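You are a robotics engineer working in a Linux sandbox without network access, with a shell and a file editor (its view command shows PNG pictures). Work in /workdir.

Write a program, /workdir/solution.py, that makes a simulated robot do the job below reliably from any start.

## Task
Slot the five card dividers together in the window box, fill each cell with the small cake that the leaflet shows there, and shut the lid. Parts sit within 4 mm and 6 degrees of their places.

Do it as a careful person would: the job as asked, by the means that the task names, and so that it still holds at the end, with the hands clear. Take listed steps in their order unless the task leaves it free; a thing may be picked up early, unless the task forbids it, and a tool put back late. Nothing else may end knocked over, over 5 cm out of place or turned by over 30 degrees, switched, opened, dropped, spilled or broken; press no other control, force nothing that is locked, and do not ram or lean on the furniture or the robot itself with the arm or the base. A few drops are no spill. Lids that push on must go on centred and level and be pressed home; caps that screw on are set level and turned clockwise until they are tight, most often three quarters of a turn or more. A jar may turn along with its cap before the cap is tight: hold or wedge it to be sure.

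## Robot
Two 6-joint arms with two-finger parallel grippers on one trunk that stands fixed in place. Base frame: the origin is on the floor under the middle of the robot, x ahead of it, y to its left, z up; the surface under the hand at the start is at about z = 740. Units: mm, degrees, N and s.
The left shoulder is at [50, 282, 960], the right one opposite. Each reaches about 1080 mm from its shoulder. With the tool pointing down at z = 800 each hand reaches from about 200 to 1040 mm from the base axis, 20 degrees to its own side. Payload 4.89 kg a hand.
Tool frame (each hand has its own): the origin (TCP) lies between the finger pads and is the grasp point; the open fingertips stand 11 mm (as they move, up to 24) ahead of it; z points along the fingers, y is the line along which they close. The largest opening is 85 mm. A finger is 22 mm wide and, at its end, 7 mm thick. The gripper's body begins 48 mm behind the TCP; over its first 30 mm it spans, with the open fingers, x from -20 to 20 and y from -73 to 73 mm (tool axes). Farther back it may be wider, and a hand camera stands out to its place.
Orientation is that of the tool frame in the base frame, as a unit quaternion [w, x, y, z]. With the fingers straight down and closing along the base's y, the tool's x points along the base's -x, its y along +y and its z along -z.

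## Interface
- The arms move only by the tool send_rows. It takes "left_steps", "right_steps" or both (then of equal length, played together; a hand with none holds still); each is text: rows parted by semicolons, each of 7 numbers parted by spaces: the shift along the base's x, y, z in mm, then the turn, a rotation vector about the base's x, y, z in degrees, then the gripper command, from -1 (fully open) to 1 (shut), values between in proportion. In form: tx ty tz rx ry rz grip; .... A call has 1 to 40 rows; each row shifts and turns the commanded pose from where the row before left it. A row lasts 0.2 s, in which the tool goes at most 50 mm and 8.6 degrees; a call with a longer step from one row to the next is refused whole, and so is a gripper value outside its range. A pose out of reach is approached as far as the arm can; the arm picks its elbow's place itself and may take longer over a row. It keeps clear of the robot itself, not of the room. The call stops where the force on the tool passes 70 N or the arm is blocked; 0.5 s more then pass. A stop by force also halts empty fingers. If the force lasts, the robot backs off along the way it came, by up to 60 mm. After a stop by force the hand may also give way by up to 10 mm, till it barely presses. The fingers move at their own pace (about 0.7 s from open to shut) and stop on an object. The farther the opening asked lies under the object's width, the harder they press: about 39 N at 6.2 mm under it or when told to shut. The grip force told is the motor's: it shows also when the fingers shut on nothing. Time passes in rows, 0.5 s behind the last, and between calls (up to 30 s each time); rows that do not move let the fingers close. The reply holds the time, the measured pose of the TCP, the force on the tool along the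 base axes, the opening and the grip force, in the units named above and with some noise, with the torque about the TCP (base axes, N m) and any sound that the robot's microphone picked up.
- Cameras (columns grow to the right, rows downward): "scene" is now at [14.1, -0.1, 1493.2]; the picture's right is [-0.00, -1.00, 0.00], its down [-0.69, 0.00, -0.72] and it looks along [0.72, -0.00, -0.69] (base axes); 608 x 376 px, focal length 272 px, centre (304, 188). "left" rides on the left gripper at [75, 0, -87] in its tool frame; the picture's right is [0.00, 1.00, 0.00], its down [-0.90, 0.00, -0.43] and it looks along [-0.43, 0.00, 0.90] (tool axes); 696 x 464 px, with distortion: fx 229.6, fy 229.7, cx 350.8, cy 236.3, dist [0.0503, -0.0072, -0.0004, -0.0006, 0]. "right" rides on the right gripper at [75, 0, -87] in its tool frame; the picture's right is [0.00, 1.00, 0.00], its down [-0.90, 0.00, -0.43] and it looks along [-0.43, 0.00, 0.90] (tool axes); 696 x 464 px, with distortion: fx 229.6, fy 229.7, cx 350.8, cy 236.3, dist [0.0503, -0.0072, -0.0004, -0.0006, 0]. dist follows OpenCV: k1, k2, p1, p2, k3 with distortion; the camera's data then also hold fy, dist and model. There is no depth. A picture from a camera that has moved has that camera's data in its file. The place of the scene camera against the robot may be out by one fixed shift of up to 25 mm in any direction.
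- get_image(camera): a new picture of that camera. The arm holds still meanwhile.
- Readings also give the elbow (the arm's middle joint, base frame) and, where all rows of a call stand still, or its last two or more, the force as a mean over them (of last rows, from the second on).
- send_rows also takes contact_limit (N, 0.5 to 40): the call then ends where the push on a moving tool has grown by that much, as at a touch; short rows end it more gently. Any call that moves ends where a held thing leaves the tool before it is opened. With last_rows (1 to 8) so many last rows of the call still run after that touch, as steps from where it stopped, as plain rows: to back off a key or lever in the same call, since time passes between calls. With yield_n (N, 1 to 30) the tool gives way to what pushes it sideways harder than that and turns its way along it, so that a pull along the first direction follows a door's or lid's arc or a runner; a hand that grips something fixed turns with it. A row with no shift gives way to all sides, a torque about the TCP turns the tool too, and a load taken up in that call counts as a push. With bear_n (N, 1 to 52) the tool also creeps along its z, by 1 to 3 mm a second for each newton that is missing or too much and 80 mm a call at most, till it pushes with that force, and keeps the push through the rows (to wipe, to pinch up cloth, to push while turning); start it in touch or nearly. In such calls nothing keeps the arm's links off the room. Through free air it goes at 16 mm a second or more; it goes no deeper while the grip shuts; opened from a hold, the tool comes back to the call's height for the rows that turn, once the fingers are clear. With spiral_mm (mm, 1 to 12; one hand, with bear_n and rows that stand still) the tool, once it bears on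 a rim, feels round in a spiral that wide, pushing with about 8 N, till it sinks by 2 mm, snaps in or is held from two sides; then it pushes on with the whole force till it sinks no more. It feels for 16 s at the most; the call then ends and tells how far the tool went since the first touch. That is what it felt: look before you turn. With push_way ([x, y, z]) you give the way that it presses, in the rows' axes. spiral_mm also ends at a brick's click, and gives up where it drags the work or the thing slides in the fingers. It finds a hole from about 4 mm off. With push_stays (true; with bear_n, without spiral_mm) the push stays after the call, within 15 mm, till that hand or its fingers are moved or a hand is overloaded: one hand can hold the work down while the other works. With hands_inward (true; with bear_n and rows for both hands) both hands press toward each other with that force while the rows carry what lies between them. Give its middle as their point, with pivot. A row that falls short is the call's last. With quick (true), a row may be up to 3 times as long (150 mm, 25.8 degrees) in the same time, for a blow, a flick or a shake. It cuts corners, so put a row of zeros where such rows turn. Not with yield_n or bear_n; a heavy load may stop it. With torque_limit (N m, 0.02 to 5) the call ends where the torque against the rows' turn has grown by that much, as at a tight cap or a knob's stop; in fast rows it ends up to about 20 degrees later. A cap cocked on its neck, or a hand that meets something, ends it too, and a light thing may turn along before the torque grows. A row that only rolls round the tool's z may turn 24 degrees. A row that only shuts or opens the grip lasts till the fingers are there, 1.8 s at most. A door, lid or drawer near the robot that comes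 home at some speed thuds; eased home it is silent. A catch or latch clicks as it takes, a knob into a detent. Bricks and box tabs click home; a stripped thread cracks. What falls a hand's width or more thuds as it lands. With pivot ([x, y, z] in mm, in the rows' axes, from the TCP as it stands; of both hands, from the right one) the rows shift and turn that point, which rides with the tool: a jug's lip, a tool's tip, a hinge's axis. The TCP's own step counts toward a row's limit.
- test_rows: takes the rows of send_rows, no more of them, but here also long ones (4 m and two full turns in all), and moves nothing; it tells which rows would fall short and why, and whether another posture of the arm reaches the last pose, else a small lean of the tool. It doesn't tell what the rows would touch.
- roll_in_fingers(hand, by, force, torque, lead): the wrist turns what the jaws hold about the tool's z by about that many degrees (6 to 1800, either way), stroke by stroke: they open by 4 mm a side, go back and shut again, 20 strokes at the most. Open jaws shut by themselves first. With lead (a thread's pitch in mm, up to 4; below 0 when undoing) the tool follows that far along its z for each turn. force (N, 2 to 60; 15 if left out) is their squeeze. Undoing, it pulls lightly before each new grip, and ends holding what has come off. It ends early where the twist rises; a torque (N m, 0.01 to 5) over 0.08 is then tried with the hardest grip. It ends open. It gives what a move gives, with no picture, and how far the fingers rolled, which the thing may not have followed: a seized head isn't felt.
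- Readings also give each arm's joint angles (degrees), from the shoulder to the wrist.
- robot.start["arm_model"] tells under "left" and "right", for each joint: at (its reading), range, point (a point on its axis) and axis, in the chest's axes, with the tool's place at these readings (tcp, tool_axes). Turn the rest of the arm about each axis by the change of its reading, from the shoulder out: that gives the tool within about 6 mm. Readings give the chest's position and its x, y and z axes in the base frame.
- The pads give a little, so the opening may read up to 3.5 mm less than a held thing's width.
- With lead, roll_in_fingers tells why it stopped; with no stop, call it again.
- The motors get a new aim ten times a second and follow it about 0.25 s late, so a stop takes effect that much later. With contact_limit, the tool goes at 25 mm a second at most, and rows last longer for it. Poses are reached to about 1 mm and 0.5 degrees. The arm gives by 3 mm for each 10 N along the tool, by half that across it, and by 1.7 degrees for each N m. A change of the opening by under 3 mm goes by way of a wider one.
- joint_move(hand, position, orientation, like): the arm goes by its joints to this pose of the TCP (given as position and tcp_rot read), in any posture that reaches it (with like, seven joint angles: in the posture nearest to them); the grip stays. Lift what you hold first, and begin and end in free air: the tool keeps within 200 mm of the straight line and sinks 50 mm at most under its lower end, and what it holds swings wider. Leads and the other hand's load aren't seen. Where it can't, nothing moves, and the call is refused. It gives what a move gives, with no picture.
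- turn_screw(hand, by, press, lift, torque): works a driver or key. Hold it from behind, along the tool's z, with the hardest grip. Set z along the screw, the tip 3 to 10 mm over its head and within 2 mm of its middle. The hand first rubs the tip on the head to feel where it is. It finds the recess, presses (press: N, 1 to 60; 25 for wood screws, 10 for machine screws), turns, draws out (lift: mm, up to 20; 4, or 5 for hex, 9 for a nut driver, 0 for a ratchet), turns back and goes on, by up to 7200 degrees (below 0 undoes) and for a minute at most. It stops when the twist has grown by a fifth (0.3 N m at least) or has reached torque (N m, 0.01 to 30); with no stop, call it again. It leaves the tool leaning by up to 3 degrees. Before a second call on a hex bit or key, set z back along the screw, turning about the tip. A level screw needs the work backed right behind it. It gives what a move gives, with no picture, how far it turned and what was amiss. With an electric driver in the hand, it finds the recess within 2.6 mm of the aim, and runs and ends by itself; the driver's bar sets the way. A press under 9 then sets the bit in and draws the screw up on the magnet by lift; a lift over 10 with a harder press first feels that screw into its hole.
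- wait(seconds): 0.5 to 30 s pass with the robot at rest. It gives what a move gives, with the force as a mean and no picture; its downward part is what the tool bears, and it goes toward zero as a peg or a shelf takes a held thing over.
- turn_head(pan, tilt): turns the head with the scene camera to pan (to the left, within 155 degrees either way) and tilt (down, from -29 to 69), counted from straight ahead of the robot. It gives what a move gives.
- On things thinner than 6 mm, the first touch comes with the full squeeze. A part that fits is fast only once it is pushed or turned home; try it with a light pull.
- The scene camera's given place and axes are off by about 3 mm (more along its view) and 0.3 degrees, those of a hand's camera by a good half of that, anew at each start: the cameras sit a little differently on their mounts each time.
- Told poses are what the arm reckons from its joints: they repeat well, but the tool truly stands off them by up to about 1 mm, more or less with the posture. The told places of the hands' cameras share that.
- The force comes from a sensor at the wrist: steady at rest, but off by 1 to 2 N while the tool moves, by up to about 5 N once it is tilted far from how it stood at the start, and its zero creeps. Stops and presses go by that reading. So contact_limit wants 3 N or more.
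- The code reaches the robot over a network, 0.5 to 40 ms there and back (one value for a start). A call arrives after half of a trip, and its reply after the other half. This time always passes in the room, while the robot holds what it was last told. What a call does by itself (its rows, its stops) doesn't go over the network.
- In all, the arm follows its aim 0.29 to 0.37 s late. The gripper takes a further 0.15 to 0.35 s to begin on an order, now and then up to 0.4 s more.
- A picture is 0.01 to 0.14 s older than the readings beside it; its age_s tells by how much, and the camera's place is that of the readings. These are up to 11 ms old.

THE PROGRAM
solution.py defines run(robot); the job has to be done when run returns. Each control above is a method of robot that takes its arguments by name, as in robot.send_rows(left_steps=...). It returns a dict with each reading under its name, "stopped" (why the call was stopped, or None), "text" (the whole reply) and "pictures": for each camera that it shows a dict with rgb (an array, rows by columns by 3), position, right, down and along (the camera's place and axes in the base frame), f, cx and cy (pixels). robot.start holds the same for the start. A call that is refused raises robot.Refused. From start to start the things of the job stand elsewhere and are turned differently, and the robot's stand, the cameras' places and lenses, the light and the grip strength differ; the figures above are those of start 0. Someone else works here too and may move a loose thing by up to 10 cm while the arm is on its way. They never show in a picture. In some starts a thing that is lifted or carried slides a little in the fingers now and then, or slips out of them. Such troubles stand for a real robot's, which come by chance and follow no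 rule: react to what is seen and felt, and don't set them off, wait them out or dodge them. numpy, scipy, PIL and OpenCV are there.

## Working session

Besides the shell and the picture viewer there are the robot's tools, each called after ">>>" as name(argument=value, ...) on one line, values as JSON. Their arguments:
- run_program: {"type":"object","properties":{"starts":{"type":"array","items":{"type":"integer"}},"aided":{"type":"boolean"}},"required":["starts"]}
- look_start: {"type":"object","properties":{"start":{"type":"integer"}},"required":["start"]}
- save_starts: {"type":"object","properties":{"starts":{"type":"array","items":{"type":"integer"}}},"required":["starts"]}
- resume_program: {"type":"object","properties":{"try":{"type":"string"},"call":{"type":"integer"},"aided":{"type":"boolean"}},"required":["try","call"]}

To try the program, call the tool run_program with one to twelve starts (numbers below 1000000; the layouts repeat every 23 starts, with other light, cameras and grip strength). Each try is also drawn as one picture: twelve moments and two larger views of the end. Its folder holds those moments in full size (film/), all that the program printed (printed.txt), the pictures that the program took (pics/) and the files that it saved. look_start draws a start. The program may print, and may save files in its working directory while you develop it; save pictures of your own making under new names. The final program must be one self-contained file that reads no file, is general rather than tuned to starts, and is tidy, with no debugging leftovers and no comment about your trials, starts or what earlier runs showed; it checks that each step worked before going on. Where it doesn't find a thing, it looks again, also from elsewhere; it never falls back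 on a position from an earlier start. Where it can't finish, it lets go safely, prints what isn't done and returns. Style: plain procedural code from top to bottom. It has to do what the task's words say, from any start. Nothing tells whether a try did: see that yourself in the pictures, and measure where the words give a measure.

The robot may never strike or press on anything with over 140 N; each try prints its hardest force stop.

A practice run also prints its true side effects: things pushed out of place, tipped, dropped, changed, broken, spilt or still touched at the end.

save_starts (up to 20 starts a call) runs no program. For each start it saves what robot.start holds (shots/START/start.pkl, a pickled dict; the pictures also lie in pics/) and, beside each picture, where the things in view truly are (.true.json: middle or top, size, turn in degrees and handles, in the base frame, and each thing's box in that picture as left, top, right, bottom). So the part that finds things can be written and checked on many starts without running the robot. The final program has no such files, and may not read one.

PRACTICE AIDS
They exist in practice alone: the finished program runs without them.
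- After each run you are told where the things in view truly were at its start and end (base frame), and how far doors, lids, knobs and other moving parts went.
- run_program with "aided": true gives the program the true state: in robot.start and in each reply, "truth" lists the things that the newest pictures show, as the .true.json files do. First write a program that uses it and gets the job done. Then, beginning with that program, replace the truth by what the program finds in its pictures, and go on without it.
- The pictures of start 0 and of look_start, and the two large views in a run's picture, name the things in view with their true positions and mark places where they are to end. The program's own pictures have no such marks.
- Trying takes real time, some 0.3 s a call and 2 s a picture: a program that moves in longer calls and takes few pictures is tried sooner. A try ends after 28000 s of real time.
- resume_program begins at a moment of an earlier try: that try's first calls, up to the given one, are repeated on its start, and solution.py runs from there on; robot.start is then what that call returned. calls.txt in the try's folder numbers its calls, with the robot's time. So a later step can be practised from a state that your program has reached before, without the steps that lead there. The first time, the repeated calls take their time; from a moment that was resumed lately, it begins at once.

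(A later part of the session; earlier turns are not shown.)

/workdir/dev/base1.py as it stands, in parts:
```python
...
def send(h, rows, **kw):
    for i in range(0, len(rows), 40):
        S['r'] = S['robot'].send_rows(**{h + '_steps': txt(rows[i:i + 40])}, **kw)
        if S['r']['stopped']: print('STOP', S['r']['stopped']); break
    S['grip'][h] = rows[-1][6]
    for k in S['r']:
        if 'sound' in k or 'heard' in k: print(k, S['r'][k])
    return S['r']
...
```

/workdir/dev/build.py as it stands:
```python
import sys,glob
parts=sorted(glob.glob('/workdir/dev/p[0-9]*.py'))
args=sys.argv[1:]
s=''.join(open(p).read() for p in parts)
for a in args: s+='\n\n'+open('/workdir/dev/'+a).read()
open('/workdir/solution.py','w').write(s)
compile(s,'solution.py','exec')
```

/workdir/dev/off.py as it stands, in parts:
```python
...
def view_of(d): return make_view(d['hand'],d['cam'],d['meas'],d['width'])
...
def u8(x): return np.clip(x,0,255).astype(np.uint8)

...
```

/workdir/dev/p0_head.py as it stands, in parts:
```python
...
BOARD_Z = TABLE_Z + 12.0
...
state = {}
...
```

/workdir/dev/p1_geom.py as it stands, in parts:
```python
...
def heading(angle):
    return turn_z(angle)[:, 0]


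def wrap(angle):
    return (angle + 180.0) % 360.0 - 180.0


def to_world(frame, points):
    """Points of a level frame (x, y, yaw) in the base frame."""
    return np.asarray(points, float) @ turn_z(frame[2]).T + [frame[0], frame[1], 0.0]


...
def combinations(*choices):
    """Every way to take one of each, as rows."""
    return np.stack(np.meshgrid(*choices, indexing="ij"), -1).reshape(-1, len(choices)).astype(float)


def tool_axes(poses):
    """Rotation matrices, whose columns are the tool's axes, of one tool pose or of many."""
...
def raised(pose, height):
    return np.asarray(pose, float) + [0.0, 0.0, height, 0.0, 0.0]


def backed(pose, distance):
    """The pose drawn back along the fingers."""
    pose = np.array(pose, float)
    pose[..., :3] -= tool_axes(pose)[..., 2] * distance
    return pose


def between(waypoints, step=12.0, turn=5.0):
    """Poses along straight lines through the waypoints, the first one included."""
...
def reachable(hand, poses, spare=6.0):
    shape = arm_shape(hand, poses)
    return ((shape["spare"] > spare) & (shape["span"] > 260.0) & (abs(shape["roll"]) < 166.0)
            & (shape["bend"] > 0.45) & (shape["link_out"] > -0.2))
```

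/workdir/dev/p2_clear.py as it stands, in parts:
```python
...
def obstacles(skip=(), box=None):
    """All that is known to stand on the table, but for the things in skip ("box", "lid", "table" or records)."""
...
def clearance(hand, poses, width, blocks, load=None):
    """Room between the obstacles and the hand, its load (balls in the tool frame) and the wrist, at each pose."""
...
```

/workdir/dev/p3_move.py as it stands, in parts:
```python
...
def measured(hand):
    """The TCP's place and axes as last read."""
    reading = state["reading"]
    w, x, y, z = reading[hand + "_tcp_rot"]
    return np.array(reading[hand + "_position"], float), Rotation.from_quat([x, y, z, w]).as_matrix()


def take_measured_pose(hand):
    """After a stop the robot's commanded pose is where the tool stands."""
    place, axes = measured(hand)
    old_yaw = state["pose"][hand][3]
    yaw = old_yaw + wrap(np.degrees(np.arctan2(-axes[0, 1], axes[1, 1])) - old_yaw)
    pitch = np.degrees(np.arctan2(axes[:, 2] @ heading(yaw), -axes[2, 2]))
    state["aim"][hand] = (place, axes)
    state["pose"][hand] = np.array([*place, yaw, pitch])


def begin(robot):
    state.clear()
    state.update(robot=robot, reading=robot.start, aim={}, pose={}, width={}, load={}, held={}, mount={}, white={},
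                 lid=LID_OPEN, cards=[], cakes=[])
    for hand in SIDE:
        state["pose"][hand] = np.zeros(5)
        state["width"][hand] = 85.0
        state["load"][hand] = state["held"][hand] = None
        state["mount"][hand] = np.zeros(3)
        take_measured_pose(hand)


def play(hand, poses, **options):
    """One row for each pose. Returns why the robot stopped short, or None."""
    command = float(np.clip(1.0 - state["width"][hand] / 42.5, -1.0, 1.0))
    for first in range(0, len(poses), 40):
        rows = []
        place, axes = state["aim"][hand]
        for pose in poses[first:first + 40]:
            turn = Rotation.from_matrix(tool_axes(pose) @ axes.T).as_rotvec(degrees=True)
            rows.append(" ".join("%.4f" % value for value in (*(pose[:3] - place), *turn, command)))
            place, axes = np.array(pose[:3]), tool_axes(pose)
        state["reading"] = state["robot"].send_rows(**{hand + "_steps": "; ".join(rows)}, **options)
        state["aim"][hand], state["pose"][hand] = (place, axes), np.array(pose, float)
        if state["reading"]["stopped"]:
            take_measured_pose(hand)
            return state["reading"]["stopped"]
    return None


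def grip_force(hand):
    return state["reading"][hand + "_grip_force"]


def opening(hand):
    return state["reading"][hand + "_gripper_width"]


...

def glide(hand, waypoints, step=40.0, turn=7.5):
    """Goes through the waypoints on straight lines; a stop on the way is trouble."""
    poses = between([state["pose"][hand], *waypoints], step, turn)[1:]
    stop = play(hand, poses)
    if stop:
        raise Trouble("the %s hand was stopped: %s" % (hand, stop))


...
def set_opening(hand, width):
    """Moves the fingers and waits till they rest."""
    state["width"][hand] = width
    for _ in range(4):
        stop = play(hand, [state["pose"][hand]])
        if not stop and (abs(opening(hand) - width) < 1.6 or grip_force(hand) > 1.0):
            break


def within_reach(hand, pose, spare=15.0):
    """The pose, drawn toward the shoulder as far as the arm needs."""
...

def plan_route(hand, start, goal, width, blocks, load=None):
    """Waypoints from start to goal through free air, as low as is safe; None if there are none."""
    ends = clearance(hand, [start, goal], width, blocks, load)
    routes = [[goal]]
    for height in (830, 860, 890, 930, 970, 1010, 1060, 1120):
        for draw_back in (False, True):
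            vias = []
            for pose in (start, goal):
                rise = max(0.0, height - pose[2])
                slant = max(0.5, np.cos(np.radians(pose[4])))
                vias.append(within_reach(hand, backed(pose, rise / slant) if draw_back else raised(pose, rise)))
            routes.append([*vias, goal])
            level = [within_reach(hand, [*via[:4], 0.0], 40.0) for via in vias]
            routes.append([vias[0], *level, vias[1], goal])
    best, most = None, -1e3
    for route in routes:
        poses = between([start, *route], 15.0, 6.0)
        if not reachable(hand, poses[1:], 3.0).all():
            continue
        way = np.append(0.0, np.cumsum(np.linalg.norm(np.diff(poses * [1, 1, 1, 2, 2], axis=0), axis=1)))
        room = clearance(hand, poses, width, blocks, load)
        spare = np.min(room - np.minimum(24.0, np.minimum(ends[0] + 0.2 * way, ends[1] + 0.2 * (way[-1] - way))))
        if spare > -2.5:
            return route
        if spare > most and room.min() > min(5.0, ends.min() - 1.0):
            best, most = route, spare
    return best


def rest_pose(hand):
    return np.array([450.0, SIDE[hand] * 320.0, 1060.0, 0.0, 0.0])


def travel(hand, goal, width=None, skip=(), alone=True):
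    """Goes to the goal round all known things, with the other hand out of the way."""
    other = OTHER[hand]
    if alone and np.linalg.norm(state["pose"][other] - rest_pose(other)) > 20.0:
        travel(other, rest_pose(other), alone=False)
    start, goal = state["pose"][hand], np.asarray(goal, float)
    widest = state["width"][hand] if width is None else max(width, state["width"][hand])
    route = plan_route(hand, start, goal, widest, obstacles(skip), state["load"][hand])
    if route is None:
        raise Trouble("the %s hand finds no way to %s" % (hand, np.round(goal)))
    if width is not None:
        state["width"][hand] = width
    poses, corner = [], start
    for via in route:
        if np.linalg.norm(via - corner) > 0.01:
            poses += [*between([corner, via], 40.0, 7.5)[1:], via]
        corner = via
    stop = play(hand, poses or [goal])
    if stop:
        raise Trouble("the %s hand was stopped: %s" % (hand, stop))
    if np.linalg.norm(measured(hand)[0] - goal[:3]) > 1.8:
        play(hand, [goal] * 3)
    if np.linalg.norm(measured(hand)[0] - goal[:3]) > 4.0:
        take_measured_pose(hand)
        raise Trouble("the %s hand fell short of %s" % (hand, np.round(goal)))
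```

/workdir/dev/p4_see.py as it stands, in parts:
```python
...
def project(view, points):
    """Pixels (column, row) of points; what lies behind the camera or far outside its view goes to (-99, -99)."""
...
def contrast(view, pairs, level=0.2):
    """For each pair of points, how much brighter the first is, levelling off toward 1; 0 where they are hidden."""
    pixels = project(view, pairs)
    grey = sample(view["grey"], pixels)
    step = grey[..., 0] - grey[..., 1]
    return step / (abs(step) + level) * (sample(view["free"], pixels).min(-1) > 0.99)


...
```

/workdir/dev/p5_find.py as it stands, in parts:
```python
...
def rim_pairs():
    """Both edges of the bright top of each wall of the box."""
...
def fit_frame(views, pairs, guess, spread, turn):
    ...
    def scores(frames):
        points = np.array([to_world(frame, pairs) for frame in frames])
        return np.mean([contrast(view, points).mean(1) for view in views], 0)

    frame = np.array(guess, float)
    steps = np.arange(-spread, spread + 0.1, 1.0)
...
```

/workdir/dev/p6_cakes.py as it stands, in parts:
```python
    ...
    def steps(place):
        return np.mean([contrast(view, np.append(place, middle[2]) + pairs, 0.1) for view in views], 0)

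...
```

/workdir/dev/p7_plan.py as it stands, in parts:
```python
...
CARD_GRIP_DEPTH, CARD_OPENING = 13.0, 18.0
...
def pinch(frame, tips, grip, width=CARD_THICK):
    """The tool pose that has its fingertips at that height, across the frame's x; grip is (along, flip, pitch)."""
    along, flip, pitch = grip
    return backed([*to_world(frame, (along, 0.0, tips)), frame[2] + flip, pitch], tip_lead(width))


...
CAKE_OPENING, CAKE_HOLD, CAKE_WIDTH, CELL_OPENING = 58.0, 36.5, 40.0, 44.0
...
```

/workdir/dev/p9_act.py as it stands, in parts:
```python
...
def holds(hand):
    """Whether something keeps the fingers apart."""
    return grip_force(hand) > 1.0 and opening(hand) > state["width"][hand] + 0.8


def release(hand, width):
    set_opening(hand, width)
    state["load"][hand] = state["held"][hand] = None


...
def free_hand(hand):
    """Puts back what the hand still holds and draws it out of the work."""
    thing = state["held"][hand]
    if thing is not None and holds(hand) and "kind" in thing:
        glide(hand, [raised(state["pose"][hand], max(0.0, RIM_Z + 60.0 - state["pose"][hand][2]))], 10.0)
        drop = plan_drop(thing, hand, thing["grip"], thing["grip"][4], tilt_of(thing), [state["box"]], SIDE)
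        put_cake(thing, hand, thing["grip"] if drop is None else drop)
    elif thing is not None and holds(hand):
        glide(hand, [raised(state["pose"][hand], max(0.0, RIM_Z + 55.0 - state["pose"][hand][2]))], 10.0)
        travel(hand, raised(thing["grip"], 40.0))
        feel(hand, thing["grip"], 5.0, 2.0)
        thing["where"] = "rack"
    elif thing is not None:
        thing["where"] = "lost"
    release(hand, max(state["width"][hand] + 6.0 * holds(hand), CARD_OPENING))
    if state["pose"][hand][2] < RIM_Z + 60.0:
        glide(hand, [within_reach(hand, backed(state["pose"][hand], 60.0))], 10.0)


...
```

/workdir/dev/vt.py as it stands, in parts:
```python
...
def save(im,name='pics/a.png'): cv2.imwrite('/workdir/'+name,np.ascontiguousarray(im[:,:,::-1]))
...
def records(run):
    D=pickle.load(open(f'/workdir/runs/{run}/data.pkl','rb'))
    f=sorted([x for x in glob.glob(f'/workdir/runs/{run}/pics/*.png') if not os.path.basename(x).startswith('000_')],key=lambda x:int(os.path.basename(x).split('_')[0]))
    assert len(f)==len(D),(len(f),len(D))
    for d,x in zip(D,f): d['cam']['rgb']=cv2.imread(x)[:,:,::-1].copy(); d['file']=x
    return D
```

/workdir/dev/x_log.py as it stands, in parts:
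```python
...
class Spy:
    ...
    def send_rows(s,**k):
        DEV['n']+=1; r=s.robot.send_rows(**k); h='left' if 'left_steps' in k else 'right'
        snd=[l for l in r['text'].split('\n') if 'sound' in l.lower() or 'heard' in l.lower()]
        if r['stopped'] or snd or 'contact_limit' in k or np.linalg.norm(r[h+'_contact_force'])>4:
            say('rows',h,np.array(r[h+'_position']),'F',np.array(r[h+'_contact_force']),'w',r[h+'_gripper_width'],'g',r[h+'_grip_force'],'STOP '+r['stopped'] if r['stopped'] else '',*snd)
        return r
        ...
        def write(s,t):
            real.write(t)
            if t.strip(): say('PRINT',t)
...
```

```bash
cd /workdir && cat >> dev/off.py <<'E'

def restore(run,n):
    """state and view at picture call n of a logged run"""
    D=vt.records(run); d=[d for d in D if d['n']==n][0]
    state.clear(); state.update(pickle.loads(d['state'])); return d,view_of(d)
def overlay(v,pts,col=(255,0,0),im=None,k=2):
    im=cv2.resize(u8(v['rgb']),None,fx=k,fy=k,interpolation=cv2.INTER_CUBIC) if im is None else im
    for p in project(v,np.reshape(pts,(-1,3))): cv2.circle(im,(int((p[0]+.5)*k),int((p[1]+.5)*k)),0,col,-1)
    return im
E
cat > /tmp/v.py <<'E'
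exec(open('/workdir/dev/off.py').read())
D=vt.records('014_start55')
for d in D[::3]: print(d['n'],d['hand'],d['pose'],d['meas'][0]-d['pose'][:3],Rotation.from_matrix(d['meas'][1]@tool_axes(d['pose']).T).as_rotvec(degrees=True))
d,v=restore('014_start55',113)
im=overlay(v,to_world([866,-20,-90],rim_pairs().mean(1)))
save(im[100:800])
E
python3 /tmp/v.py; tail -8 runs/014_start55/calls.txt
```

```text
3 left [ 740.  380. 1010.    0.   10.] [ 0.7  0.8 -0.3] [-0.09  0.13 -0.24]
9 left [ 740.  120. 1010.    0.   10.] [-0.1  1.3  0.5] [-0.09  0.13 -0.24]
16 right [ 880. -120. 1010.   -0.   10.] [ 0.  -0.1  0.3] [-0.11  0.13 -0.01]
23 left [ 930.   70. 1060.    0.   40.] [ 0.2  0.1 -0.8] [0.14 0.23 0.29]
32 right [ 990. -140.  990.    0.   40.] [-0.1 -0.8 -0.4] [-0.08  0.27  0.22]
42 right [792.24 -76.3  887.64   0.   -15.  ] [-0.44 -0.8   0.66] [-0.13  0.06 -0.1 ]
49 left [755.48 -76.26 860.14   0.    -9.  ] [ 0.52  0.06 -0.54] [ 0.21  0.06 -0.25]
60 left [ 890.  380. 1010.    0.   10.] [0.4 1.1 0. ] [0.1  0.13 0.12]
69 right [ 740. -380. 1010.   -0.   10.] [ 0.  -1.   1.8] [0.22 0.13 0.13]
77 right [ 740. -120. 1010.   -0.   10.] [ 0.1 -1.5  1.8] [0.1  0.24 0.12]
85 right [750.83  -4.87 892.28 -90.    25.  ] [ 0.27 -1.33  1.72] [0.09 0.1  0.06]
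104 left [705.68 118.   887.64   0.   -15.  ] [1.02 1.7  0.06] [-0.24 -0.18 -0.08]
113 left [803.99 -19.52 854.82 -90.19   0.  ] [1.91 2.12 0.38] [-0.24 -0.08  0.03]
141 left [ 740.  380. 1010.    0.   10.] [2.6 0.9 1.1] [0.1  0.24 0.12]
150 left [ 740.  120. 1010.    0.   10.] [2.6 1.6 0.7] [0.1  0.24 0.12]
158 right [ 880. -120. 1010.   -0.   10.] [-1.2  0.4  0.1] [-0.01 -0.21  0.11]
179 left [ 740.  380. 1010.    0.   10.] [2.5 0.6 1.6] [-0.25  0.02  0.21]
188 left [ 740.  120. 1010.    0.   10.] [3.  1.4 1.5] [-0.13  0.02  0.22]
185 294.5 s get_image
186 296.2 s send_rows
187 297.4 s send_rows
188 297.5 s get_image
189 300.2 s send_rows
190 301.4 s send_rows
191 302.5 s send_rows
192 303.4 s send_rows
```

View /workdir/pics/a.png

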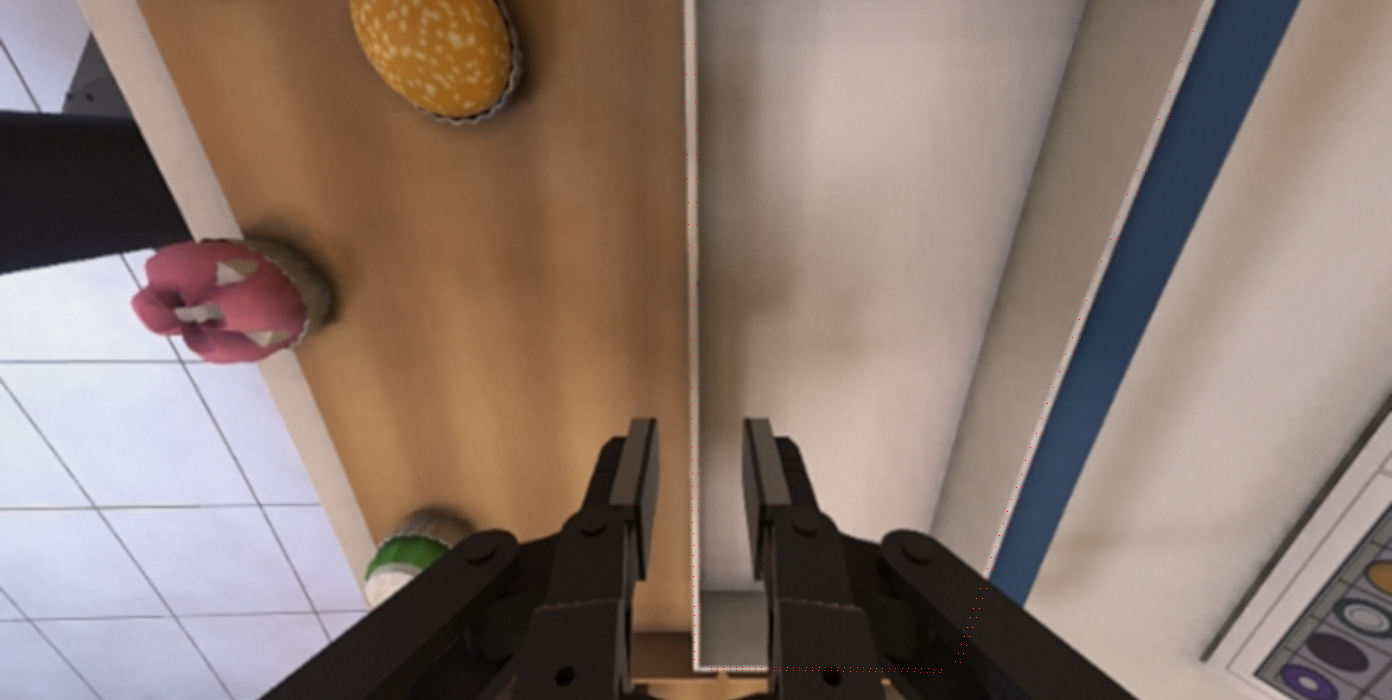

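```bash
cd /workdir && python3 - <<'E'
p='/workdir/dev/p3_move.py'; s=open(p).read()
old=s[s.index("def take_measured_pose("):s.index("def begin(")]
new='''def take_measured_pose(hand):
    """Notes where the tool stands as the pose from which it goes on."""
    place, axes = measured(hand)
    old_yaw = state["pose"][hand][3]
    yaw = old_yaw + wrap(np.degrees(np.arctan2(-axes[0, 1], axes[1, 1])) - old_yaw)
    pitch = np.degrees(np.arctan2(axes[:, 2] @ heading(yaw), -axes[2, 2]))
    state["pose"][hand] = np.array([*place, yaw, pitch])


'''
s=s.replace(old,new).replace("aim={}, ","")
old=s[s.index("def play("):s.index("def grip_force(")]
new='''def send(hand, steps, **options):
    """Plays rows of shifts and turns with the hand's opening. Returns why the robot stopped short, or None."""
    command = float(np.clip(1.0 - state["width"][hand] / 42.5, -1.0, 1.0))
    rows = "; ".join(" ".join("%.4f" % value for value in (*step, command)) for step in steps)
    state["reading"] = state["robot"].send_rows(**{hand + "_steps": rows}, **options)
    return state["reading"]["stopped"]


def play(hand, poses, **options):
    """One row for each pose. Returns why the robot stopped short, or None."""
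    for first in range(0, len(poses), 40):
        (place, axes), steps = measured(hand), []
        for pose in poses[first:first + 40]:
            steps.append([*(pose[:3] - place), *Rotation.from_matrix(tool_axes(pose) @ axes.T).as_rotvec(degrees=True)])
            place, axes = pose[:3], tool_axes(pose)
        stop = send(hand, steps, **options)
        state["pose"][hand] = np.array(pose, float)
        if not stop and (np.linalg.norm(measured(hand)[0] - place) > 7.0 or np.linalg.norm(measured(hand)[1] - axes) > 0.04):
            stop = "it fell short"
        if stop:
            take_measured_pose(hand)
            return stop
    return None


'''
s=s.replace(old,new)
s=s.replace("""        stop = play(hand, [state["pose"][hand]])
""","""        stop = send(hand, np.zeros((1, 6)))
""")
s=s.replace("def glide(hand, waypoints, step=40.0, turn=7.5):","def glide(hand, waypoints, step=40.0, turn=6.5):").replace("between([corner, via], 40.0, 7.5)","between([corner, via], 40.0, 6.8)")
old=s[s.index("    if np.linalg.norm(measured(hand)[0] - goal[:3]) > 1.8:"):]
s=s.replace(old,"""    if np.linalg.norm(measured(hand)[0] - goal[:3]) > 1.5:
        glide(hand, [goal, goal])
""")
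open(p,'w').write(s)
p='/workdir/dev/p5_find.py'; s=open(p).read()
s=s.replace("""        points = np.array([to_world(frame, pairs) for frame in frames])
        return np.mean([contrast(view, points).mean(1) for view in views], 0)
""","""        points = np.array([to_world(frame, pairs) for frame in frames])
        far = np.linalg.norm(np.subtract(frames, guess)[:, :2], axis=1) / spread
        return np.mean([contrast(view, points).mean(1) for view in views], 0) - 0.015 * far ** 2
""")
open(p,'w').write(s)
p='/workdir/dev/p9_act.py'; s=open(p).read()
s=s.replace("""    return grip_force(hand) > 1.0 and opening(hand) > state["width"][hand] + 0.8
""","""    return grip_force(hand) > 1.0 and opening(hand) > 1.2
""")
s=s.replace("""    release(hand, max(state["width"][hand] + 6.0 * holds(hand), CARD_OPENING))""","""    release(hand, {0.0: CARD_OPENING, CAKE_HOLD: CELL_OPENING}.get(state["width"][hand], state["width"][hand]))""")
open(p,'w').write(s)
E
cat > /tmp/v.py <<'E'
exec(open('/workdir/dev/off.py').read())
d,v=restore('014_start55',125)
card=state['cards'][0]; hand='right'; grip=np.zeros(3); pose=pinch(card['frame'],767,grip)
spine = to_world(card["frame"], combinations(np.linspace(-0.46, 0.46, 13) * card["length"], [0], [BOARD_Z + 14]))
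load=np.column_stack([(spine - pose[:3]) @ tool_axes(pose), np.full(len(spine), 14.0)])
card['where']='hand'
start=raised(pose,60); goal=np.array([822,-5,853,54,0.])
print(clearance(hand,[start,goal],0,obstacles(),load))
for h in (0,20,50,100,150): print(h,reachable(hand,[raised(start,h),raised(goal,h)],3),clearance(hand,[raised(start,h),raised(goal,h)],0,obstacles(),load), within_reach(hand,raised(goal,h)))
E
python3 /tmp/v.py
```

```text
[13.37 13.93]
0 [ True  True] [13.37 13.93] [822.  -5. 853.  54.   0.]
20 [ True  True] [ 9.68 23.12] [822.  -5. 873.  54.   0.]
50 [ True  True] [ 1.88 39.09] [822.  -5. 903.  54.   0.]
100 [ True  True] [ 5.   67.65] [822.  -5. 953.  54.   0.]
150 [ True  True] [48.25 95.09] [ 814.8    -8.92 1003.     54.      0.  ]
```

```bash
cd /workdir && python3 - <<'E'
p='/workdir/dev/p3_move.py'; s=open(p).read()
old=s[s.index("def plan_route("):s.index("def rest_pose(")]
new='''def plan_route(hand, start, goal, width, blocks, load=None):
    """Waypoints from start to goal through free air, as low as is safe; None if there are none."""
    ends = clearance(hand, [start, goal], width, blocks, load)

    def spare(waypoints, first, last):
        """The room to spare over a margin that grows from what the two ends have."""
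        poses = between(waypoints, 15.0, 6.0)
        if not reachable(hand, poses[1:], 3.0).all():
            return -1e3
        way = np.append(0.0, np.cumsum(np.linalg.norm(np.diff(poses * [1, 1, 1, 2, 2], axis=0), axis=1)))
        room = clearance(hand, poses, width, blocks, load)
        margin = np.minimum(24.0, np.minimum(first + 0.2 * way, last + 0.2 * (way[-1] - way)))
        return np.min(room - margin) if room.min() > min(5.0, ends.min() - 1.0) else -1e3

    def way_up(pose, room, height):
        rise = max(0.0, height - pose[2])
        tops = [raised(pose, rise), backed(pose, rise / max(0.5, np.cos(np.radians(pose[4]))))]
        tops += [tops[0] + [*(20.0 + 0.4 * rise) * heading(yaw), 0, 0] for yaw in range(0, 360, 45)]
        return best_of([within_reach(hand, top) for top in tops], lambda top: spare([pose, top], room, 24.0))[0]

    def routes():
        yield [goal]
        for height in (830, 860, 890, 930, 970, 1010, 1060, 1120):
            up, down = way_up(start, ends[0], height), way_up(goal, ends[1], height)
            yield [up, down, goal]
            yield [up, *(within_reach(hand, [*via[:4], 0.0], 40.0) for via in (up, down)), down, goal]

    route, left = best_of(routes(), lambda route: spare([start, *route], *ends))
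    return route if left > -1e3 else None


def best_of(choices, spare):
    """The first choice with next to no lack of room, else the one that lacks least; and its room to spare."""
    best = (None, -1e9)
    for choice in choices:
        best = max(best, (choice, spare(choice)), key=lambda pair: pair[1])
        if best[1] > -2.5:
            break
    return best


'''
s=s.replace(old,new)
open(p,'w').write(s)
E
cat >> /tmp/v.py <<'E'
t0=time.time(); print(plan_route(hand,start,goal,0,obstacles(),load),time.time()-t0)
E
python3 /tmp/v.py | tail -1; python3 dev/build.py x_log.py
```

```text
[array([ 789.01, -293.17, 1010.  ,   -0.16,    0.  ]), array([ 812.29,  -10.29, 1010.  ,   54.  ,    0.  ]), array([822.,  -5., 853.,  54.,   0.])] 0.21190690994262695
```

>>> run_program(starts=[55], aided=true)

```text
start 55: the program ran to its end; ended at 677 s after 408 calls; force stops 0; side effects: kue putu1 broken; picture: runs/015_start55/film.png
truly, at the start (base frame, mm): window box middle [866.0, -20.0, 775.0], turned -90.0 degrees; long divider middle [788.0, -210.0, 766.0], turned 0.0 degrees; short divider middle [713.0, -248.0, 766.0], turned 0.0 degrees; short divider middle [713.0, -286.0, 766.0], turned 0.0 degrees; short divider middle [713.0, -324.0, 766.0], turned 0.0 degrees; short divider middle [713.0, -362.0, 766.0], turned 0.0 degrees; steamed cake middle [681.0, 308.0, 771.0], turned 154.0 degrees; steamed cake middle [637.0, 7.0, 771.0], turned -41.0 degrees; sesame ball middle [882.0, -434.0, 759.0], turned -140.0 degrees; sesame ball middle [729.0, 87.0, 771.0], turned 53.0 degrees; coconut cake middle [940.0, 317.0, 771.0], turned -136.0 degrees; coconut cake middle [665.0, -131.0, 771.0], turned -25.0 degrees; chocolate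 cake middle [673.0, 204.0, 771.0], turned -104.0 degrees; chocolate cake middle [758.0, 183.0, 771.0], turned 166.0 degrees; yam cake middle [917.0, -270.0, 771.0], turned 8.0 degrees; yam cake middle [742.0, -77.0, 771.0], turned 164.0 degrees
truly, at the end (base frame, mm): window box middle [808.0, -1.0, 775.0], turned -111.0 degrees; long divider middle [808.0, 0.0, 769.0], turned 69.0 degrees; short divider middle [841.0, 83.0, 769.0], turned -22.0 degrees; short divider middle [819.0, 27.0, 769.0], turned -21.0 degrees; short divider middle [797.0, -29.0, 769.0], turned -21.0 degrees; short divider middle [776.0, -85.0, 769.0], turned -22.0 degrees; steamed cake middle [881.0, 99.0, 774.0], turned 177.0 degrees; steamed cake middle [824.0, 122.0, 774.0], turned -17.0 degrees; sesame ball middle [802.0, 67.0, 774.0], turned -117.0 degrees; sesame ball middle [859.0, 44.0, 774.0], turned 79.0 degrees; coconut cake middle [837.0, -13.0, 774.0], turned -112.0 degrees; coconut cake middle [779.0, 10.0, 774.0], turned -3.0 degrees; chocolate cake middle [758.0, -46.0, 774.0], turned -78.0 degrees; chocolate cake middle [817.0, -68.0, 774.0], turned -168.0 degrees; yam cake middle [794.0, -125.0, 774.0], turned -57.0 degrees; yam cake middle [737.0, -104.0, 774.0], turned 99.0 degrees
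Trouble: the left hand was stopped: stopped in row 2 (left hand): the held thing left the tool; the commanded pose is now the measured one
Trouble: the cake has slid in the fingers
```

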